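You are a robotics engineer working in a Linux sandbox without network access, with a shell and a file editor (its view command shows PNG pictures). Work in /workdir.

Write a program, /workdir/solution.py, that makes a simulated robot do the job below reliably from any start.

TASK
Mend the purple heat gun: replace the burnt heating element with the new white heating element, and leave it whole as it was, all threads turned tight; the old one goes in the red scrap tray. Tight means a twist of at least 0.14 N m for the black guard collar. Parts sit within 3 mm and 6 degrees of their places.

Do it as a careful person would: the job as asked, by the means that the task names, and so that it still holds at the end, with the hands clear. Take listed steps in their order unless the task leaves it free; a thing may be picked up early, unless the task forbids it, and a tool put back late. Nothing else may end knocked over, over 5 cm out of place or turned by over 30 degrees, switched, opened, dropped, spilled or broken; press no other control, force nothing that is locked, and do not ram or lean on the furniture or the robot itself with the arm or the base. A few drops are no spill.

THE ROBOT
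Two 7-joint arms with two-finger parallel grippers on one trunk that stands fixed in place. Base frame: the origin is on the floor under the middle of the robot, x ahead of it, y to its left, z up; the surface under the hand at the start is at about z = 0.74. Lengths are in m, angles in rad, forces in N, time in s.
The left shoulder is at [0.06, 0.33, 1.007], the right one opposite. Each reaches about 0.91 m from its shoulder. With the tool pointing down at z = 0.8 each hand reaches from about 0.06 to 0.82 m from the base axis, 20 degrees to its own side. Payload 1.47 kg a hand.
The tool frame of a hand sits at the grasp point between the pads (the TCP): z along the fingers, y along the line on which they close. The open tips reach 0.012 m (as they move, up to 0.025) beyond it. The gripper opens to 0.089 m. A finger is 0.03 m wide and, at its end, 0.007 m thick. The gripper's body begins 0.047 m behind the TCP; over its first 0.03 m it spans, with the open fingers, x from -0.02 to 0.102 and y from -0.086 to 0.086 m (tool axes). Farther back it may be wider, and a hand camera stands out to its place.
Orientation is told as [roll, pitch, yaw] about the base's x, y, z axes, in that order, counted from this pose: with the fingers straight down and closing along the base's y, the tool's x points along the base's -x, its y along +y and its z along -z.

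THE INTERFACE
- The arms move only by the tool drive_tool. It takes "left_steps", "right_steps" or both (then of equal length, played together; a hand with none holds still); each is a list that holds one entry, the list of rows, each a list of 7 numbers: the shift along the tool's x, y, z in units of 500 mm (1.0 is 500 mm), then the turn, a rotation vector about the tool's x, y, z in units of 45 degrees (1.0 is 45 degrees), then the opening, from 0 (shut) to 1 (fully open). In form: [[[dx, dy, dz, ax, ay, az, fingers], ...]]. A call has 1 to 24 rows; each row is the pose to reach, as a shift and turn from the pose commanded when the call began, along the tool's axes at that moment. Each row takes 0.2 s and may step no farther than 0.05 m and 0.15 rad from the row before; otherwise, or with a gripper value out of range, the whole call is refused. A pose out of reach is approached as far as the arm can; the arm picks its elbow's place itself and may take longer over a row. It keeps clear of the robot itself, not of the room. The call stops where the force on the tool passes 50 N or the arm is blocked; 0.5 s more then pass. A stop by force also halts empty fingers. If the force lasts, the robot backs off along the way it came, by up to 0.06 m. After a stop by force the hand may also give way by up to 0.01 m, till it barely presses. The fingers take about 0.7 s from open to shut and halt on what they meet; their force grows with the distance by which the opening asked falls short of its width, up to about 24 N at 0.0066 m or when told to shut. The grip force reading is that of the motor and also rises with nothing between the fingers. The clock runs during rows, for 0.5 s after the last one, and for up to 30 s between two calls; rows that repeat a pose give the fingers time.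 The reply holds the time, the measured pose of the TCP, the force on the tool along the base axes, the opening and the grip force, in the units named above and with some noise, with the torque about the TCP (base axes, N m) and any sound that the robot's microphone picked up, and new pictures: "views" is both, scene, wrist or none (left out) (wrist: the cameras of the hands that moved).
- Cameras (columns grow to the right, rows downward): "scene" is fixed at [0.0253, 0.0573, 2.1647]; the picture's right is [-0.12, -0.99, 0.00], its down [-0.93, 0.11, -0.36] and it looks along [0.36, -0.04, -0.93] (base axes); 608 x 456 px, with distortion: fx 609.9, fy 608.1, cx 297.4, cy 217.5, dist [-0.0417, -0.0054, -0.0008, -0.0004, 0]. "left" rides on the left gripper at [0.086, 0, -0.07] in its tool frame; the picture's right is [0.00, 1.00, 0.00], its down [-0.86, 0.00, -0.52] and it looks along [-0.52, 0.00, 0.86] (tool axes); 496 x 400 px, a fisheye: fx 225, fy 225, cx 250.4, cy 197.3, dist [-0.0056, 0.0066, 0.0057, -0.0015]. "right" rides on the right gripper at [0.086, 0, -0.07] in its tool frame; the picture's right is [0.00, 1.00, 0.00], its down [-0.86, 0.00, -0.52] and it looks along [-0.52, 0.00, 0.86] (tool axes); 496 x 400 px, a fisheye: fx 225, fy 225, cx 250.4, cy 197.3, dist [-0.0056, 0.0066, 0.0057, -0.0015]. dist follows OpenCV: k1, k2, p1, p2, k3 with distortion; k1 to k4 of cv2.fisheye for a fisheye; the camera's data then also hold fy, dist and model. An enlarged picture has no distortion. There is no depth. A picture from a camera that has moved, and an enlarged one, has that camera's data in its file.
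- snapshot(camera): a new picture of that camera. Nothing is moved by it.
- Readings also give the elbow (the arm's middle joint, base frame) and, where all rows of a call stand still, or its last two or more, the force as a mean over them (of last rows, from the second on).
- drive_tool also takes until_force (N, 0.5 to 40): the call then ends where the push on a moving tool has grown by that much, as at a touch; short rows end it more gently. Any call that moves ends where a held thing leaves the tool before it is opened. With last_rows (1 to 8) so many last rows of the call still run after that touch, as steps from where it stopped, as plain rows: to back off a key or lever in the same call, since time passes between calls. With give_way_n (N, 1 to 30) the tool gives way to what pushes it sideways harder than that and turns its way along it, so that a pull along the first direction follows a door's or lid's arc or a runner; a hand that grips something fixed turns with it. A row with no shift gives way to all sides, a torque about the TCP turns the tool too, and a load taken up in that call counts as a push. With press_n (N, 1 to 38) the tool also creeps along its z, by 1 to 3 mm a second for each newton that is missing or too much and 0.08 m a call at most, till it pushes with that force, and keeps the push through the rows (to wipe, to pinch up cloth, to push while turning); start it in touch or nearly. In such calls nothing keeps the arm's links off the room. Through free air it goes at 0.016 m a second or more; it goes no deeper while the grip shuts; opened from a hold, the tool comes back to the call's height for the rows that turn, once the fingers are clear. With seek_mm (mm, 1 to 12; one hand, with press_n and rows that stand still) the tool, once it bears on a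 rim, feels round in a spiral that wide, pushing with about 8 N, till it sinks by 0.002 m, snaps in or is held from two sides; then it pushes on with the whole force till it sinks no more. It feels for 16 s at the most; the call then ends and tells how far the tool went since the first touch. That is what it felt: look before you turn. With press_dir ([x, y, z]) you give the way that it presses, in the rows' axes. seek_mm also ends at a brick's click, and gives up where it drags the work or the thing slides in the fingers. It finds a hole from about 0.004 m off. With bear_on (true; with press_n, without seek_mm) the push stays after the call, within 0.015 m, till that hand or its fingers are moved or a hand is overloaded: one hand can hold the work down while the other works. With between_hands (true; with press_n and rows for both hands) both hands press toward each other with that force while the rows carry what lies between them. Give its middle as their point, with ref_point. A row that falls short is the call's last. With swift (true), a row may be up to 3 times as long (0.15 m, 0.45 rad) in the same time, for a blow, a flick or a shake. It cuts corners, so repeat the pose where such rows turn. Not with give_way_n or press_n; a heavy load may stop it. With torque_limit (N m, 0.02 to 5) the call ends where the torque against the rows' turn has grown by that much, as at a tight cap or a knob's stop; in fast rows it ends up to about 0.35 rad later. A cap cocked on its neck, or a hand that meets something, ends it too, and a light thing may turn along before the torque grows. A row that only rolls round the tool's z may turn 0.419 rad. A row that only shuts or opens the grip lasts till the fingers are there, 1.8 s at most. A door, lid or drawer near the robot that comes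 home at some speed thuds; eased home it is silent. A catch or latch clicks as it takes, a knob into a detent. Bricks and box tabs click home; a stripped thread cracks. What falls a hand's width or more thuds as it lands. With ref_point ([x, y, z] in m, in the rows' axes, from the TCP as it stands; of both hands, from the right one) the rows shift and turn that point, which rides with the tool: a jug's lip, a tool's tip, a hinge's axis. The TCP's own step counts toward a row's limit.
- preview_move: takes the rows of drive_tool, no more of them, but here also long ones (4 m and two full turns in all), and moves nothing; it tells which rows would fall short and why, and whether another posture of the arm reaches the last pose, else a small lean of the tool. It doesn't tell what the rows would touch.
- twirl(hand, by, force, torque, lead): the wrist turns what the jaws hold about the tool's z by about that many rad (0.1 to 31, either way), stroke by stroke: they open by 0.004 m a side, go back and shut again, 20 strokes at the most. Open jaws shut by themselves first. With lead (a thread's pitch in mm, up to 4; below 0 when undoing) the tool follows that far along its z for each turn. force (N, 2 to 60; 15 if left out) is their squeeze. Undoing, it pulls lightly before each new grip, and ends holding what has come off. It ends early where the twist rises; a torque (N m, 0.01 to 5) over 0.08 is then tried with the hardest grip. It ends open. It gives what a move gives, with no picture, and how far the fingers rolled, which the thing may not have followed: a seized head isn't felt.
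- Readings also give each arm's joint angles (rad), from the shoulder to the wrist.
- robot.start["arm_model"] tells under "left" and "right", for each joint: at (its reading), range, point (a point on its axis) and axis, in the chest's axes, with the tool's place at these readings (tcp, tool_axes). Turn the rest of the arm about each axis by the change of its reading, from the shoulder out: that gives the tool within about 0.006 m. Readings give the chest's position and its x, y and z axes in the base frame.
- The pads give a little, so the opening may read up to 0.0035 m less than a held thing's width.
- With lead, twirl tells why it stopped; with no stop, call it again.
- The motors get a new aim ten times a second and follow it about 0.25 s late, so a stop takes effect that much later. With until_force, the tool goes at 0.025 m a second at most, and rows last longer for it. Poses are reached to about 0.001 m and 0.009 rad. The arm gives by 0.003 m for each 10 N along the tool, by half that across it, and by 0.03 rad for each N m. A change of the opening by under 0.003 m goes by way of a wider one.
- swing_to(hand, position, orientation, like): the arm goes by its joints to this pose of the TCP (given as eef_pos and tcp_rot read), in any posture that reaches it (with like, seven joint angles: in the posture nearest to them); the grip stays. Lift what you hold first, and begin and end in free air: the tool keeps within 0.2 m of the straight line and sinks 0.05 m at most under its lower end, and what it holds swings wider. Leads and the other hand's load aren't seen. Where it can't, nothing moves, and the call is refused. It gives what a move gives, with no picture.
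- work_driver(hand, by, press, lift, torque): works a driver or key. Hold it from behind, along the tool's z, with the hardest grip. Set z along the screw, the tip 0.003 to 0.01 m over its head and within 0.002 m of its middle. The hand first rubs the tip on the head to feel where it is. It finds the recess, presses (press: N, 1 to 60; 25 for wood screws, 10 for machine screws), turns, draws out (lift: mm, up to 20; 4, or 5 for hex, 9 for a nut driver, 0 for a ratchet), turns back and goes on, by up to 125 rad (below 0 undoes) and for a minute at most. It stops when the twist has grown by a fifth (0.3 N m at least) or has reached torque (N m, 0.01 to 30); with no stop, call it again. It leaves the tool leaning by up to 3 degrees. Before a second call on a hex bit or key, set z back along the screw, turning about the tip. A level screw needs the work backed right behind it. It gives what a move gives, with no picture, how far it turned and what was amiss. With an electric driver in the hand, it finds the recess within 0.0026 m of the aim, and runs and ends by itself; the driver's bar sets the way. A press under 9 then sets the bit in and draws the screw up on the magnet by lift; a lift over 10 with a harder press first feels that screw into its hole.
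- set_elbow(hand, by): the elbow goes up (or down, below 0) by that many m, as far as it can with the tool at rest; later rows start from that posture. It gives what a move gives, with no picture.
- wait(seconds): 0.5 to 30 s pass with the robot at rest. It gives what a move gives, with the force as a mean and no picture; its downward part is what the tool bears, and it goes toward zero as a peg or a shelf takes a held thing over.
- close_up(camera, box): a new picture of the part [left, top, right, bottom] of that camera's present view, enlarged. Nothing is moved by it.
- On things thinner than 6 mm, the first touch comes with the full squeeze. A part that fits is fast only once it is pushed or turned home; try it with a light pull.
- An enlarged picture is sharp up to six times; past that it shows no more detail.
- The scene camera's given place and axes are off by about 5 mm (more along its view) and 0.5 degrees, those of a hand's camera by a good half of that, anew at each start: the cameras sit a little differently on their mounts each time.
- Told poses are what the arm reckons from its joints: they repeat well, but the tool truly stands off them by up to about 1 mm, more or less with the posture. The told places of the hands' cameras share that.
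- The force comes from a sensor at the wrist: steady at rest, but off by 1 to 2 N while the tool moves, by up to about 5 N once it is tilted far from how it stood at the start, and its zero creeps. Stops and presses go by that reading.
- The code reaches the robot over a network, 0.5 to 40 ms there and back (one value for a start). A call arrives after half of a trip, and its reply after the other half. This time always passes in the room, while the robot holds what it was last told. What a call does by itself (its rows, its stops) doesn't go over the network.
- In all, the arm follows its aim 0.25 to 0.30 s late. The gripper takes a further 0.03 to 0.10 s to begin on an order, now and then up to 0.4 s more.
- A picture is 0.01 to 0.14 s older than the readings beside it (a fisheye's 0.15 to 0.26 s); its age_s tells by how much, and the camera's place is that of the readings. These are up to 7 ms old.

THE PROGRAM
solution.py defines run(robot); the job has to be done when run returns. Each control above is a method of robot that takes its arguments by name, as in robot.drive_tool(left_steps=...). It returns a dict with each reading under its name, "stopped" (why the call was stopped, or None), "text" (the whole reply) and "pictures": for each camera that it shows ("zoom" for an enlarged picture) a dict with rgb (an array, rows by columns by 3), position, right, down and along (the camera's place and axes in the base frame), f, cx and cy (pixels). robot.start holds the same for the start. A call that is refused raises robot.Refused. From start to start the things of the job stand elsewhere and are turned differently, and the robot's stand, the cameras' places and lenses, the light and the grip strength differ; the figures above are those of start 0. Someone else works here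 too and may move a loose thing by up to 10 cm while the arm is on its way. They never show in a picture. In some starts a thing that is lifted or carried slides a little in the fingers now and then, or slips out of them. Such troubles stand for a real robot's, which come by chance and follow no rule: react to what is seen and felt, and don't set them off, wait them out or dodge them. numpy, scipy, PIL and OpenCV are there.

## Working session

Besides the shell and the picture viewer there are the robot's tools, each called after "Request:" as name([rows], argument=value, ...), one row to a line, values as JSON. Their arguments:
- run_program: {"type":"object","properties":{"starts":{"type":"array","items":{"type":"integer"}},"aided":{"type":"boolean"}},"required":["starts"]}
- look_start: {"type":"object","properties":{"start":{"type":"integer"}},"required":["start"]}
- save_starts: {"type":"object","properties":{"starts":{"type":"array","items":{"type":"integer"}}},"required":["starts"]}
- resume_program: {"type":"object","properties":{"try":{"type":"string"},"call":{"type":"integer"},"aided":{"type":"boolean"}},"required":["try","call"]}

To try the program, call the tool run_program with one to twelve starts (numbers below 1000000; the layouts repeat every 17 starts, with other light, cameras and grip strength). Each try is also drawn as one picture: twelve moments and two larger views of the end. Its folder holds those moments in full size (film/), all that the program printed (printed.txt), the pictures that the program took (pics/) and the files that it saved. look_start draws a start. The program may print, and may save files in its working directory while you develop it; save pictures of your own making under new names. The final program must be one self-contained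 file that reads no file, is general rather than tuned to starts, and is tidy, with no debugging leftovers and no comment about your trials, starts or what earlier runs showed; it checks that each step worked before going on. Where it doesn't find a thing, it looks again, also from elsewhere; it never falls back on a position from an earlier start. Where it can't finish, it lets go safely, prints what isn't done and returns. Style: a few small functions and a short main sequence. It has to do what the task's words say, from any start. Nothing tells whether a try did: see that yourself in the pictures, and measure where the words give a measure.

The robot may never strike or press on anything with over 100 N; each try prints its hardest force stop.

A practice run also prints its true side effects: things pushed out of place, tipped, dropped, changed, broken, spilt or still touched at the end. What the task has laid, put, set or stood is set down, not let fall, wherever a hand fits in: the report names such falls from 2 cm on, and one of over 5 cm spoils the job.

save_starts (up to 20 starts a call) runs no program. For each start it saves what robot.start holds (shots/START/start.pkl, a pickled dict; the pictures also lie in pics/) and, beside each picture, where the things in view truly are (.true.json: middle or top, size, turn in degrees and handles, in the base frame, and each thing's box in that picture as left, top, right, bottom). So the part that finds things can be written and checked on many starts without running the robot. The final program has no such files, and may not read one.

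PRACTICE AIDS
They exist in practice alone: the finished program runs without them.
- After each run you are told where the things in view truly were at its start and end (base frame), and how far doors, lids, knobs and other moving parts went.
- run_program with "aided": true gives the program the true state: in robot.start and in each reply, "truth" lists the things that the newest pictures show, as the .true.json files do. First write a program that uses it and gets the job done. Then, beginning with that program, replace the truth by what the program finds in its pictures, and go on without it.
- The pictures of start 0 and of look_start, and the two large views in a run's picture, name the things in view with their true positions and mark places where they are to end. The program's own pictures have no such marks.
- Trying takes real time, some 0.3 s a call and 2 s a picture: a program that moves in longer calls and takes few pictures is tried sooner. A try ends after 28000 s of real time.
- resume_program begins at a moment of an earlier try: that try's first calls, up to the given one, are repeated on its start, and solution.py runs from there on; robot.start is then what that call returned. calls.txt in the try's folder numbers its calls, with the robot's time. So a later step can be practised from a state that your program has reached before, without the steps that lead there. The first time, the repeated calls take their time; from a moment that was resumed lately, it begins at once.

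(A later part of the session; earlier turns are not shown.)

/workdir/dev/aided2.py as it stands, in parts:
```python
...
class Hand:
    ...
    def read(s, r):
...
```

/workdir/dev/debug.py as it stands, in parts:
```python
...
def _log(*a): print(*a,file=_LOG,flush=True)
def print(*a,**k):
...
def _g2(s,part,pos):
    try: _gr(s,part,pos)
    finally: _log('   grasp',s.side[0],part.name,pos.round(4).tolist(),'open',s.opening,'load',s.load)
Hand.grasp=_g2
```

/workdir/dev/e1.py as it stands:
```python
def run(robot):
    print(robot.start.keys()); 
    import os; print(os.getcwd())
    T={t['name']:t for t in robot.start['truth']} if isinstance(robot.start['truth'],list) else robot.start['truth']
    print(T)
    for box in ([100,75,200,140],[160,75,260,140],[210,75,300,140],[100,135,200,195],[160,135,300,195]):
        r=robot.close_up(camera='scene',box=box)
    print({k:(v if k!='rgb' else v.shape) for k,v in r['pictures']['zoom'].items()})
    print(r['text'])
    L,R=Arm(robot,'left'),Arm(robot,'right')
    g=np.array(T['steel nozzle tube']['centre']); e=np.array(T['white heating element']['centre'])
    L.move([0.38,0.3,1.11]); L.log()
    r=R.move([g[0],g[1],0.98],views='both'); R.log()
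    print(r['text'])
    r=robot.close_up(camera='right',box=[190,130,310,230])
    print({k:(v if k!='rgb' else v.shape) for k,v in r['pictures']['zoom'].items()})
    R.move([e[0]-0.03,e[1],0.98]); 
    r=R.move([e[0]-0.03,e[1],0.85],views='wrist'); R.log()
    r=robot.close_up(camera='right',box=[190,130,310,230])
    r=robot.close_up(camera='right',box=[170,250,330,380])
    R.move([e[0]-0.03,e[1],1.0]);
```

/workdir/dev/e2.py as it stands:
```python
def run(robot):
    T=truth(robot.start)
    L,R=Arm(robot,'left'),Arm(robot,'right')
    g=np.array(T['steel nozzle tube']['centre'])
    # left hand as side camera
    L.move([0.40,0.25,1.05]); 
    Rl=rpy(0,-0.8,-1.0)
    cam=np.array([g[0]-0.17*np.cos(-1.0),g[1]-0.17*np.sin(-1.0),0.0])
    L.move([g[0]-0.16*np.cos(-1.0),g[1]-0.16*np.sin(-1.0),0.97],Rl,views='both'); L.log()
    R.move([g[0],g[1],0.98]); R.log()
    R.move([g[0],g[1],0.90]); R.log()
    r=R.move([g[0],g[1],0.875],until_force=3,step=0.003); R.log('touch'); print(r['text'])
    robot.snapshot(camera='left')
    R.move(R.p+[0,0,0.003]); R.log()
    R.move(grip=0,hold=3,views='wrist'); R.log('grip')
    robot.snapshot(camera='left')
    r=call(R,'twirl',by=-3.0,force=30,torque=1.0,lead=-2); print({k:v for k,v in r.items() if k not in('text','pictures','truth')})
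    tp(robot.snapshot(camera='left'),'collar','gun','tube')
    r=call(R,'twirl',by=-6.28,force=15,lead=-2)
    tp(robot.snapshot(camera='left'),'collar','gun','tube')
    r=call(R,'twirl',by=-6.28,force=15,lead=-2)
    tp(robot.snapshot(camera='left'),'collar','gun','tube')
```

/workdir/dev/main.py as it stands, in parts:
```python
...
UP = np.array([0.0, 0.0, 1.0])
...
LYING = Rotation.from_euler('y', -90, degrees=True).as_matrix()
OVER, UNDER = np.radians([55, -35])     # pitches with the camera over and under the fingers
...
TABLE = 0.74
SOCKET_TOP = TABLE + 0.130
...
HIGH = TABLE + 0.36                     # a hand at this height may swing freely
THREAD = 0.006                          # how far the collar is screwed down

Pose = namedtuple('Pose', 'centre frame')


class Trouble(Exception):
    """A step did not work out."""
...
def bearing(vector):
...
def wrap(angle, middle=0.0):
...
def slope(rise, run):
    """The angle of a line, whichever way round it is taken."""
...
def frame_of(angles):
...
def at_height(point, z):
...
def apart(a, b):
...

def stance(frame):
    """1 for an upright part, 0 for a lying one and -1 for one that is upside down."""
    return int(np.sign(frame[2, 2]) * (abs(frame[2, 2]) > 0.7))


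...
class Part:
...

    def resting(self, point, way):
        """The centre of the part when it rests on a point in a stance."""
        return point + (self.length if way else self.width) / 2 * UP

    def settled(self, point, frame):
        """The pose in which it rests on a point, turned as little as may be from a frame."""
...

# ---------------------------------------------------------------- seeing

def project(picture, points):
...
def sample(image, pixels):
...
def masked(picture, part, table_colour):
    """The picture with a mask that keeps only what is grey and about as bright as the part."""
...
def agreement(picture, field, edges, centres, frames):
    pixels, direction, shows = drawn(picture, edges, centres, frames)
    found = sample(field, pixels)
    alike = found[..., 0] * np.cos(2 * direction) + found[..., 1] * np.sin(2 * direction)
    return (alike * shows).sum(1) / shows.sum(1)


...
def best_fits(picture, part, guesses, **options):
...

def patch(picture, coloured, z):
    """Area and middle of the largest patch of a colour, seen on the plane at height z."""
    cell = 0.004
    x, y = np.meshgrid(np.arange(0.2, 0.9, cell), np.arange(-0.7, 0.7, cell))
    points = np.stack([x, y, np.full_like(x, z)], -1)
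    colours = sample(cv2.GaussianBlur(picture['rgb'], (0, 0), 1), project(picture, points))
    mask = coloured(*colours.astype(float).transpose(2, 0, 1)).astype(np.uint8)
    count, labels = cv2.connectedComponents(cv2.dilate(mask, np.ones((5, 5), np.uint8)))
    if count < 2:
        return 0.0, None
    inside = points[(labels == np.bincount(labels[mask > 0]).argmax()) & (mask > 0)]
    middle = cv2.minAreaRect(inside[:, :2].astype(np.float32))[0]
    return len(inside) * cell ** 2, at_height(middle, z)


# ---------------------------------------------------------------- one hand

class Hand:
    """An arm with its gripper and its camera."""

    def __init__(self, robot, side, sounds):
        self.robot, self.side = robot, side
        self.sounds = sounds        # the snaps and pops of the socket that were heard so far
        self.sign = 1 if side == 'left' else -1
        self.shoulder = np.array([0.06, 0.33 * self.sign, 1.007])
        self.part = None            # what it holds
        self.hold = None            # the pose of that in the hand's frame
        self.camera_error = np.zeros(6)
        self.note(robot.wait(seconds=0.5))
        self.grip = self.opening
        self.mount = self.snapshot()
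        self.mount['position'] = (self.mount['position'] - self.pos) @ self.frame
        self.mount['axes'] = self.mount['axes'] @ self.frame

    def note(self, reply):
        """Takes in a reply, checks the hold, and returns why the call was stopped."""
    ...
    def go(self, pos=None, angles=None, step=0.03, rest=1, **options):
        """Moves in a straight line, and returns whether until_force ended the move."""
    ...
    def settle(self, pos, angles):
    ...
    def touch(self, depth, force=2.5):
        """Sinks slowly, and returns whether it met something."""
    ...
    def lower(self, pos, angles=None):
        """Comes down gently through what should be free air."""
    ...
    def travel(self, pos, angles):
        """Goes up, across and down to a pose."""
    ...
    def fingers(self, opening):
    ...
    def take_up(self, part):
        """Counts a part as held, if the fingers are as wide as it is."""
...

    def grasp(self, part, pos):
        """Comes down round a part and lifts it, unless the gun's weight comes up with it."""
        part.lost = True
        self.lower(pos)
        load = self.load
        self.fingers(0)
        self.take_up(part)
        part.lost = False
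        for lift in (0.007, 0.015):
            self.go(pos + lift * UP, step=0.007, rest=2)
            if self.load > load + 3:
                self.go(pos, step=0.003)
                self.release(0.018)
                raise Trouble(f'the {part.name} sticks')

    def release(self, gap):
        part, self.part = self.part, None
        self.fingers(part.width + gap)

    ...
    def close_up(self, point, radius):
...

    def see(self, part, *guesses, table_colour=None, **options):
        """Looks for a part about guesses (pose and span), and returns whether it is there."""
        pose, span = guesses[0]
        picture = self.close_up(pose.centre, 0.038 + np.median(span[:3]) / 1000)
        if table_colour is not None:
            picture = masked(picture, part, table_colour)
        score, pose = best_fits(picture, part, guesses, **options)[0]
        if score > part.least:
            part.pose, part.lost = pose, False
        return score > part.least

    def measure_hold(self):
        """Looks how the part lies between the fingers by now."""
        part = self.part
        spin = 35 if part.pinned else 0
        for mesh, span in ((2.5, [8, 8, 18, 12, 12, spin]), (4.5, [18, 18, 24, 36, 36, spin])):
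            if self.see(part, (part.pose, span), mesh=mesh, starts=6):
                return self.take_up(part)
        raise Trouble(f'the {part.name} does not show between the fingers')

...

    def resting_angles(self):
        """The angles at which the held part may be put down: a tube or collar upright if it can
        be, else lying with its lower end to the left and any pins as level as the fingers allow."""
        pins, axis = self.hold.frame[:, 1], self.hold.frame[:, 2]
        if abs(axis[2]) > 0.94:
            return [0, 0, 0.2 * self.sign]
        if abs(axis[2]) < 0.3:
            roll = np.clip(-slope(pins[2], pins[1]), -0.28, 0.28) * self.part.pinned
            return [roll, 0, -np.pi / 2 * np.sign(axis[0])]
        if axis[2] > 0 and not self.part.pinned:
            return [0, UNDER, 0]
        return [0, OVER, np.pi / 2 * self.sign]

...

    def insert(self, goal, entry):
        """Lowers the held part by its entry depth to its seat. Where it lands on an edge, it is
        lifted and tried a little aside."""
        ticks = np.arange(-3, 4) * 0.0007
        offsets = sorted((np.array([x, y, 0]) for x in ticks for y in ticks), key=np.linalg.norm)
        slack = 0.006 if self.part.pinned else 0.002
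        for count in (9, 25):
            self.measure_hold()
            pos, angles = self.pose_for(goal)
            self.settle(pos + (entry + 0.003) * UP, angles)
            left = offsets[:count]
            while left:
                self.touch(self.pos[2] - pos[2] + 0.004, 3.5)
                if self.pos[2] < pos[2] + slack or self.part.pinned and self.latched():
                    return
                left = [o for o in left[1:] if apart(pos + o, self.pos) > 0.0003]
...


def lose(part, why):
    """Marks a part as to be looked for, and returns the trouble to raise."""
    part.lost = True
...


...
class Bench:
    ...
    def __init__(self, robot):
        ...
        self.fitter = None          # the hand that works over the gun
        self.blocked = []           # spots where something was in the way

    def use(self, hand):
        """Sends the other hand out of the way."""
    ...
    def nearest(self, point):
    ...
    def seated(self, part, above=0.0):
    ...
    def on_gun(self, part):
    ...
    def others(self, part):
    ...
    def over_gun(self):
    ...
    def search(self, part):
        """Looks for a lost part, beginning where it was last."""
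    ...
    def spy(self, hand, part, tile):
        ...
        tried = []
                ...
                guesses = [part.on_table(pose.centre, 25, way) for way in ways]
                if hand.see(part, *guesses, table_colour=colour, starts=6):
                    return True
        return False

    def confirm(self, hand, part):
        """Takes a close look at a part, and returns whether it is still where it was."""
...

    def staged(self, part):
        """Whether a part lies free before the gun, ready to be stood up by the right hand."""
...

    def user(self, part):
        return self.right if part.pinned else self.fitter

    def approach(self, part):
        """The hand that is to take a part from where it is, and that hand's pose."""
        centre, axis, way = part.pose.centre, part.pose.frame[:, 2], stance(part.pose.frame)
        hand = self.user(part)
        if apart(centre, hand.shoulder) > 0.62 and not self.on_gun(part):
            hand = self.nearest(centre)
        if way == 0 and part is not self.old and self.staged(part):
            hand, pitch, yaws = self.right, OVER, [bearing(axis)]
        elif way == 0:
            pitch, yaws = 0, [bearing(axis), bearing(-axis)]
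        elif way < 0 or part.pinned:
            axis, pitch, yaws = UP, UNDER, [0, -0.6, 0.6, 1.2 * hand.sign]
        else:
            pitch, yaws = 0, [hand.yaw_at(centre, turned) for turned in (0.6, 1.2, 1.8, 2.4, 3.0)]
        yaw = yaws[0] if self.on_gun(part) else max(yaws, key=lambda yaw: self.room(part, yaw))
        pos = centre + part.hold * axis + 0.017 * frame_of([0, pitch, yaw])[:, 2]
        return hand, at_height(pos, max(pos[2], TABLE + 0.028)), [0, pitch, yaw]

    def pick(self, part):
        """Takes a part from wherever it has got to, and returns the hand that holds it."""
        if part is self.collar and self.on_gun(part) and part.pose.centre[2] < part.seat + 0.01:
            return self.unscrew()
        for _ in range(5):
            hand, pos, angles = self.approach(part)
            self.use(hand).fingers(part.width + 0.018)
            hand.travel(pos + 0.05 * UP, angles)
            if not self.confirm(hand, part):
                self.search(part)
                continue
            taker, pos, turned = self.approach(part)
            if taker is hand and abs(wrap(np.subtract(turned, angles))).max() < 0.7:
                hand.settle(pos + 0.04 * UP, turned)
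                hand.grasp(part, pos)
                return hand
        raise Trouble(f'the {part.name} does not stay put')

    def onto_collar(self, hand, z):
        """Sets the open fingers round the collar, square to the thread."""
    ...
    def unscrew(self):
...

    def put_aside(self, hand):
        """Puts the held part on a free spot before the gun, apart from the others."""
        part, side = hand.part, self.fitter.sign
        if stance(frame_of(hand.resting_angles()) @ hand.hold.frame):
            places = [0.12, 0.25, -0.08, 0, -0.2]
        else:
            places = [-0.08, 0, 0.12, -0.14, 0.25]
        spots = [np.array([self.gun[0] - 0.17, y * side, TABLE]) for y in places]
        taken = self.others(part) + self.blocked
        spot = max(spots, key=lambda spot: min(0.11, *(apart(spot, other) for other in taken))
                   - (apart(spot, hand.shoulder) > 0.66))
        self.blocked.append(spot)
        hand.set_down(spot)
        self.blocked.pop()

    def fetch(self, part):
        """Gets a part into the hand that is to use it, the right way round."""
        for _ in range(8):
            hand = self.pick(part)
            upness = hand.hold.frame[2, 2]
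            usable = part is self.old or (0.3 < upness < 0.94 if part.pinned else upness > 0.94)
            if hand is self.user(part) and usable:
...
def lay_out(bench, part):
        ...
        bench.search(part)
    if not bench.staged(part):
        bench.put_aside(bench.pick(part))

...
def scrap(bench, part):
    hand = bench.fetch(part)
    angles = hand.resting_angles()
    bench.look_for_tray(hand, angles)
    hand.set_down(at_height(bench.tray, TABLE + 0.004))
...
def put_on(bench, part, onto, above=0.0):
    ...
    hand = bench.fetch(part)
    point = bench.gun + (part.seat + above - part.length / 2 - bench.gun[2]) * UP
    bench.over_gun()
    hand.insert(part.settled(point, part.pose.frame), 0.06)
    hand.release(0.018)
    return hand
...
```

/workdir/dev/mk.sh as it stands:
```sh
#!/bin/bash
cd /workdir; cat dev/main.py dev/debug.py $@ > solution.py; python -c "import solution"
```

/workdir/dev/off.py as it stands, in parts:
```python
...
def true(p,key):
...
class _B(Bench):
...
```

```bash
cd /workdir && python -c "import scipy; print(scipy.__version__)" && cp dev/main.py dev/main_v3.py && python - <<'P'
p='/workdir/dev/main.py'; s=open(p).read()
def rep(a,b):
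    global s
    assert s.count(a)==1,(s.count(a),a)
    s=s.replace(a,b)
def between(a,b,new):
    global s
    assert s.count(a)==1,(s.count(a),a)
    i=s.index(a); j=s.index(b,i); s=s[:i]+new+s[j:]

rep("Pose = namedtuple('Pose', 'centre frame')\n","Pose = namedtuple('Pose', 'centre frame')\nGrip = namedtuple('Grip', 'merit hand pos angles')\n")
rep('''def stance(frame):
''','''def alike(angles, others, within):
    return abs(wrap(np.subtract(angles, others))).max() < within


def with_axis(frame, axis):
    """The frame, turned the shortest way till its z lies along an axis."""
    return Rotation.align_vectors([axis], [frame[:, 2]])[0].as_matrix() @ frame


def stance(frame):
''')
rep("""    alike = found[..., 0] * np.cos(2 * direction) + found[..., 1] * np.sin(2 * direction)
    return (alike * shows)""","""    agrees = found[..., 0] * np.cos(2 * direction) + found[..., 1] * np.sin(2 * direction)
    return (agrees * shows)""")
between("    def resting(self, point, way):","# ---------------------------------------------------------------- seeing",'''    def resting(self, point, frame):
        """The part's pose when it rests on a point, turned as a frame is."""
        x, y, z = frame[:, 2]
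        return Pose(point + (abs(z) * self.length + np.hypot(x, y) * self.width) / 2 * UP, frame)

    def on_table(self, point, reach, way):
        """The guess and the span for the part in a stance, within a reach (mm) of a point."""
        point = at_height(point, TABLE + 0.002)
        if way:
            return self.resting(point, np.diag([1, way, way])), [reach, reach, 4, 0, 0, 0]
        spin = 95 if self.pinned and reach < 20 else 0
        return self.resting(point, LYING), [4, reach, reach, 185, 5, spin]


''')
between("def patch(picture, coloured, z):","# ---------------------------------------------------------------- one hand",'''def is_vivid(*channels):
    return np.min(channels, 0) < 0.68 * np.max(channels, 0) - 8


def cells(picture, coloured, z):
    """Which cells of the GRID show in a colour, seen on the plane at height z."""
    colours = sample(cv2.GaussianBlur(picture['rgb'], (0, 0), 1), project(picture, GRID + z * UP))
    return coloured(*colours.astype(float).transpose(2, 0, 1))


def patch(picture, coloured, z):
    """Area and middle of the largest patch of a colour, seen on the plane at height z."""
    mask = cells(picture, coloured, z)
    count, labels = cv2.connectedComponents(cv2.dilate(mask.astype(np.uint8), np.ones((9, 9))))
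    if count < 2:
        return 0.0, None
    inside = GRID[(labels == np.bincount(labels[mask]).argmax()) & mask]
    middle = cv2.minAreaRect(inside[:, :2].astype(np.float32))[0]
    return len(inside) * CELL ** 2, at_height(middle, z)


def low_things(picture):
    """The coloured things that stand on the table, as thin posts (x, y, radius, top)."""
    top = TABLE + 0.018
    covered = cells(picture, is_vivid, TABLE + 0.002) & cells(picture, is_vivid, top - 0.002)
    return [(x, y, CELL / 2, top) for x, y, _ in GRID[covered]]


''')
rep("""THREAD = 0.006                          # how far the collar is screwed down
""","""THREAD = 0.006                          # how far the collar is screwed down
CELL = 0.002
GRID = np.mgrid[0.1:0.9:CELL, -0.7:0.7:CELL, :1][..., 0].transpose(1, 2, 0)
""")
rep('''class Hand:
    """An arm with its gripper and its camera."""
''','''def clearance(pos, angles, opening, posts):
    """How far a gripper, taken as spheres (x, y, z, radius), keeps off upright posts."""
    finger = [(x, 0.004, -0.018, 0.004) for x in (-0.011, -0.004, 0.004, 0.011)]
    finger += [(0, 0.003, 0.002, 0.012), (0, 0.012, 0.024, 0.016), (0, 0.02, 0.055, 0.024)]
    spheres = [(x, side * (opening / 2 + y), z, r) for x, y, z, r in finger for side in (-1, 1)]
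    spheres += [(0, y, z, 0.04) for y in (-0.02, 0.02) for z in (0.085, 0.13, 0.175)]
    spheres, posts = np.array(spheres + [(-0.08, 0, 0.08, 0.035)]), np.array(posts)
    centres = (pos + spheres[:, :3] @ frame_of(angles).T)[:, None]
    beside = np.linalg.norm(centres[..., :2] - posts[:, :2], axis=2) - posts[:, 2]
    return (np.maximum(beside, centres[..., 2] - posts[:, 3]) - spheres[:, 3:]).min()


class Hand:
    """An arm with its gripper and its camera."""
''')
between("    def grasp(self, part, pos):","    def release(self, gap):",'''    def grasp(self, part, pos):
        part.lost = True
        self.lower(pos)
        self.fingers(0)
        self.take_up(part)
        part.lost = False

    def draw_off(self, load):
        """Lifts the held part off the gun, unless the gun's weight comes up with it."""
        part, pos = self.part, self.pos
        for lift in (0.007, 0.015):
            self.go(pos + lift * UP, step=0.007, rest=2)
            if self.load > load + 3:
                self.go(pos, step=0.003)
                self.release(0.018)
                raise Trouble(f'the {part.name} sticks in the gun')

''')
between("    def see(self, part, *guesses","    def measure_hold(self):",'''    def see(self, part, *guesses, table_colour=None, **options):
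        """Looks for a part about guesses (pose and span), and returns whether it is there.
        An element's spin is taken to be as before where its body hides its pins."""
        pose, span = guesses[0]
        self.picture = picture = self.close_up(pose.centre, 0.038 + np.median(span[:3]) / 1000)
        if table_colour is not None:
            picture = masked(picture, part, table_colour)
        score, (centre, frame) = best_fits(picture, part, guesses, **options)[0]
        if score < part.least:
            return False
        eye = picture['position'] - centre
        if part.pinned and part.pose and eye @ frame[:, 2] > 0.45 * np.linalg.norm(eye):
            frame = with_axis(part.pose.frame, frame[:, 2])
        part.pose, part.lost = Pose(centre, frame), False
        return True

''')
rep("""        self.camera_error = np.zeros(6)
        self.note(robot.wait""","""        self.picture = None         # the last one in which it looked for a part
        self.camera_error = np.zeros(6)
        self.note(robot.wait""")
between("    def resting_angles(self):","    def insert(self, goal, entry):",'''    def resting_pose(self, point):
        """The hand's position and angles that put the held part on a point: a tube or collar
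        upright if it can be, else lying with its lower end to the left and any pins level."""
        _, pins, axis = self.hold.frame.T
        lean = np.arctan2(axis[0], axis[2])
        pitch = min(1.1, wrap(np.pi - 2 * lean, 2.0) / 2)
        if -0.9 < lean < 0.75 and not self.part.pinned:
            angles = [0, -lean, 0.2 * self.sign]
        elif pitch < 0.3:
            angles = [-rolled(self.part, pins), pitch, -np.pi / 2 * np.sign(axis[0])]
        else:
            angles = [0, pitch, np.pi / 2 * self.sign]
        frame = frame_of(angles)
        centre = self.part.resting(point, frame @ self.hold.frame).centre
        return centre - frame @ self.hold.centre, angles

    def set_down(self, point):
        """Puts the held part down on a point by touch, and lets go without rolling it."""
        part = self.part
        self.travel(*self.resting_pose(point + 0.04 * UP))
        self.measure_hold()
        pos, angles = self.resting_pose(point + 0.02 * UP)
        (self.lower if alike(angles, self.angles, 0.8) else self.travel)(pos, angles)
        if not self.touch(0.036):
            raise Trouble(f'there is nothing to set the {part.name} on')
        lying = not stance(part.pose.frame)
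        self.release(0.0035 if lying else 0.018)
        self.go(rest=4 * lying)
        self.go(self.pos + 0.016 * UP, step=0.003, rest=0)
        self.go(self.pos + 0.04 * UP)

''')
rep('''def lose(part, why):
''','''def rolled(part, pins):
    """How far the fingers roll with an element's pins, which is not at all if those lie level."""
    tilt = slope(pins[2], pins[1])
    return 0.28 * np.sign(tilt) * (part.pinned and abs(tilt) > 0.35)


def lose(part, why):
''')
rep("""        self.blocked = []           # spots where something was in the way
""","""        self.clutter = []           # low things round the part that was found last
        self.blocked = []           # spots where a part could not be put down
        self.failed = []            # grips that did not work
""")
rep("""                if hand.see(part, *guesses, table_colour=colour, starts=6):
""","""                if hand.see(part, *guesses, table_colour=colour, starts=6):
                    self.clutter = low_things(hand.picture)
""")
between("    def staged(self, part):","    def onto_collar(self, hand, z):",'''    def user(self, part):
        return self.right if part.pinned else self.fitter

    def loose(self):
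        return [part for part in self.parts if part.pose and not self.on_gun(part)]

    def room(self, part, pos, angles):
        """How far the fingers, opened round a part, and the hand keep off all else."""
        posts = [(*self.gun[:2], 0.035, self.tube.seat + 0.035), (*self.tray[:2], 0.07, TABLE + 0.035)]
        posts += [(*(self.gun + along * self.handle)[:2], 0.035, SOCKET_TOP)
                  for along in (0.04, 0.08, 0.12)]
        posts += [(*other.pose.centre[:2], 0.03, 2 * other.pose.centre[2] - TABLE)
                  for other in self.loose() if other is not part]
        return min(0.02, clearance(pos, angles, 1.4 * part.width, posts + self.clutter))

    def ways_to_take(self, part):
        """Hands, their angles and the places along a part to take it at, the handiest first.
        A part that lies ready before the gun is taken so that it can be stood up."""
        centre, (_, pins, axis), way = part.pose.centre, part.pose.frame.T, stance(part.pose.frame)
        hand = self.user(part)
        if apart(centre, hand.shoulder) > 0.62 and not self.on_gun(part):
            hand = self.nearest(centre)
        if way < 0 or way and part.pinned:
            return [(hand, [0, UNDER, yaw], way * part.hold) for yaw in (0, -0.6, 0.6, 1.2 * hand.sign)]
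        if way:
            return [(hand, [0, 0, yaw], part.hold)
                    for yaw in hand.yaw_at(centre, np.arange(0.6, 3.1, 0.6))]
        ways = [(hand, [rolled(part, pins @ frame_of([0, 0, yaw])), 0, yaw], hold)
                for yaw in (bearing(axis), bearing(-axis))
                for hold in np.linspace(part.hold, -0.008, 4)]
        ready = (axis[1] < -0.92 and not rolled(part, pins) and centre[0] < self.gun[0] - 0.08
                 and centre[1] > -0.2 and apart(centre, self.right.shoulder) < 0.62)
        return [(self.right, [0, OVER, bearing(axis)], part.hold)] * ready + ways

    def best_grip(self, part):
        """The grip with the most room that has not failed yet."""
        grips = []
        for rank, (hand, angles, hold) in enumerate(self.ways_to_take(part)):
            pos = part.pose.centre + hold * part.pose.frame[:, 2] + 0.017 * frame_of(angles)[:, 2]
            pos[2] = max(pos[2], TABLE + 0.028)
            merit = 0 if self.on_gun(part) else self.room(part, pos, angles)
            if angles[1] == OVER:
                merit += 0.03 if merit > 0.006 else -0.03
            merit += 0.003 * (apart(pos, hand.pos) < 0.03 and alike(angles, hand.angles, 0.3))
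            merit -= 0.06 * sum(apart(pos, grip.pos) < 0.005 and alike(angles, grip.angles, 0.3)
                                for grip in self.failed)
            grips.append(Grip(merit - 0.0003 * rank, hand, pos, angles))
        return max(grips, key=lambda grip: grip.merit)

    def pick(self, part):
        """Takes a part from wherever it has got to, and returns the hand that holds it."""
        if part is self.collar and self.on_gun(part) and part.pose.centre[2] < part.seat + 0.01:
            return self.unscrew()
        for _ in range(5):
            _, hand, pos, angles = self.best_grip(part)
            self.use(hand).fingers(1.4 * part.width)
            hand.travel(pos + 0.05 * UP, angles)
            if not self.confirm(hand, part):
                self.search(part)
                continue
            grip = self.best_grip(part)
            if grip.hand is hand and alike(grip.angles, angles, 0.7):
                hand.settle(grip.pos + 0.04 * UP, grip.angles)
                load = hand.load
                self.failed.append(grip)
                hand.grasp(part, grip.pos)
                self.failed.pop()
                if self.on_gun(part):
                    hand.draw_off(load)
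                return hand
        raise Trouble(f'the {part.name} does not stay put')

''')
between("    def put_aside(self, hand):","    def fetch(self, part):",'''    def put_aside(self, hand):
        """Puts the held part down before the gun, where it and the others are best taken again."""
        part = hand.part

        def merit(spot):
            pos, angles = hand.resting_pose(spot)
            part.pose = part.resting(spot, frame_of(angles) @ hand.hold.frame)
            crowd = min(0.11, *(apart(spot, other) for other in self.others(part) + self.blocked))
            far = apart(spot, hand.shoulder) > 0.65 or apart(spot, self.user(part).shoulder) > 0.61
            liked = 0.2 if stance(part.pose.frame) else -0.09
            return (sum(self.best_grip(other).merit for other in self.loose()) + crowd - far
                    + 2 * self.room(part, pos, angles) - 0.01 * abs(spot[1] - liked))

        spot = max((np.array([self.gun[0] - 0.17, y, TABLE]) for y in np.arange(-0.27, 0.31, 0.03)),
                   key=merit)
        try:
            hand.set_down(spot)
        finally:
            self.blocked += [spot] * (hand.part is part)

''')
rep("""    if not bench.staged(part):
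""","""    if bench.best_grip(part).angles[1] != OVER:
""")
rep("""    angles = hand.resting_angles()
    bench.look_for_tray""","""    angles = hand.resting_pose(bench.tray)[1]
    bench.look_for_tray""")
rep("""    point = bench.gun + (part.seat + above - part.length / 2 - bench.gun[2]) * UP
    bench.over_gun()
    hand.insert(part.settled(point, part.pose.frame), 0.06)
""","""    bench.over_gun()
    hand.insert(Pose(bench.seated(part, above).centre, with_axis(part.pose.frame, UP)), 0.06)
""")
open(p,'w').write(s)

p='/workdir/dev/debug.py'; s=open(p).read()
rep("    finally: _log('   grasp',s.side[0],part.name,pos.round(4).tolist(),'open',s.opening,'load',s.load)",
    "    finally: _log('   grasp',s.side[0],part.name,pos.round(4).tolist(),s.angles.round(2),'open',s.opening,'load',s.load,'room %.4f'%_LAST['bench'].room(part,pos,s.angles),'clutter',len(_LAST['bench'].clutter))")
open(p,'w').write(s)
P
dev/mk.sh
cat > dev/g1.py <<'P'
from off import *
import off, pickle, json, glob
class H:
    def __init__(s,side): s.side=side; s.sign=1 if side=='left' else -1; s.shoulder=np.array([0.06,0.33*s.sign,1.007]); s.pos=np.zeros(3); s.angles=np.zeros(3); s.part=None
    yaw_at=M.Hand.yaw_at; resting_pose=M.Hand.resting_pose
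    def set_down(s,spot):
        pos,a=s.resting_pose(spot); s.part.pose=s.part.resting(spot,frame_of(a)@s.hold.frame); print('      set',s.part.name,s.side,spot.round(3),np.round(a,2)); s.part=None
def bench(gun):
    b=off._B(); b.left,b.right=H('left'),H('right'); b.hands=b.left,b.right
    b.gun=np.array(gun); b.handle=np.array([0,-1.,0]); b.tray=b.gun+[-0.01,-0.295,0]; b.fitter=b.nearest(b.gun)
    for p in (b.collar,b.tube,b.old): p.pose=b.seated(p)
    return b
def take(b,p):
    g=b.best_grip(p); h=g.hand; F=frame_of(g.angles); h.part=p; h.hold=Pose((p.pose.centre-g.pos)@F,F.T@p.pose.frame)
    print('      take',p.name,h.side,g.pos.round(3),np.round(g.angles,2),'room %.4f'%b.room(p,g.pos,g.angles),'hold %.3f'%((g.pos-p.pose.centre)@p.pose.frame[:,2])); return h
for n in range(17):
    T={}
    for f in glob.glob(f'/workdir/shots/{n}/pics/*.true.json'):
        d=json.load(open(f)); L=d if isinstance(d,list) else d.get('things',d)
        for t in L: T.setdefault(t['name'],t)
    b=bench(T['steel nozzle tube']['centre'])
    if 'white heating element' not in T: print(n,'no white'); continue
    w=T['white heating element']; yaw=np.radians(w['yaw']-90)
    b.new.pose=Pose(np.array(w['centre']),frame_of([0,np.pi/2,yaw]))
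    c=b.gun+[-0.01,0.21,0]; t=np.arange(-0.034,0.035,0.002)
    b.clutter=[(c[0]+x,c[1]+y,0.001,0.758) for x in t for y in t]
    print(n,b.gun,w['centre'],w['yaw'])
    t0=time.time()
    if b.best_grip(b.new).angles[1]!=OVER: b.put_aside(take(b,b.new))
    h=b.fitter; h.part=b.collar; h.hold=Pose(np.array([0,0,-0.021]),np.eye(3)); b.put_aside(h)
    b.put_aside(take(b,b.tube)); take(b,b.new); print('      %.1fs'%(time.time()-t0))
P
cd dev && python g1.py
```

```text
1.16.1
0 [ 0.595 -0.08   0.899] [0.503, -0.054, 0.753] -177.0Traceback (most recent call last):
  File "/workdir/dev/g1.py", line 29, in <module>
    if b.best_grip(b.new).angles[1]!=OVER: b.put_aside(take(b,b.new))
       ~~~~~~~~~~~^^^^^^^
  File "/workdir/dev/main.py", line 777, in best_grip
    for rank, (hand, angles, hold) in enumerate(self.ways_to_take(part)):
                                                ~~~~~~~~~~~~~~~~~^^^^^^
  File "/workdir/dev/main.py", line 772, in ways_to_take
    return [(self.right, [0, OVER, bearing(axis)], part.hold)] * ready + ways
           ~~~~~~~~~~~~~~~~~~~~~~~~~~~~~~~~~~~~~~~~~~~~~~~~~~~~^~~~~~~
TypeError: can't multiply sequence by non-int of type 'numpy.bool'
```

```bash
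cd /workdir; ls; ls dev runs; wc -l dev/main.py; cat dev/mk.sh; cat dev/res.sh
```

```text
__pycache__
dev
pics
runs
shots
solution.py
start0
dev:
a.png
aided.py
aided2.py
cal.pkl
debug.py
e1.py
e2.py
e3.py
e4.py
e5.py
g1.py
k2.py
kin.py
lib0.py
m0.png
m1.png
m1.py
m2.png
main.py
main_v1.py
main_v2.py
main_v3.py
mk.sh
mont.py
off.py
pm.py
re1.py
res.sh
s1.py
s2.py
s3.py
s4.py
s5.py
t1.py
t2.py
t3.py
t4.py
t5.py
t6.py
tv.py
util.py
vis.py
x_pull.py

runs:
002_start0
003_start0
004_start0
005_start0
006_start0
007_start0
008_start11
008_start3
008_start7
009_start11
009_start3
009_start7
010_start7
011_start7
012_start7
013_start7
014_start7
015_start3
015_start7
016_start20
016_start28
017_start20
017_start28
018_start28
019_start28
020_start28
021_start23
021_start26
021_start30
021_start33
1007 dev/main.py
#!/bin/bash
cd /workdir; cat dev/main.py dev/debug.py $@ > solution.py; python -c "import solution"
#!/bin/bash
# res.sh RUN STEP [extra]
cd /workdir
python - <<P > /tmp/res.py
import pickle,sys
st=pickle.load(open('runs/$1/state$2.pk','rb')); print('_RESUME=%r'%pickle.dumps(($2,st),protocol=2).hex()); print('resume',"$1",'call',st['calls'],file=sys.stderr)
P
dev/mk.sh /tmp/res.py $3
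```

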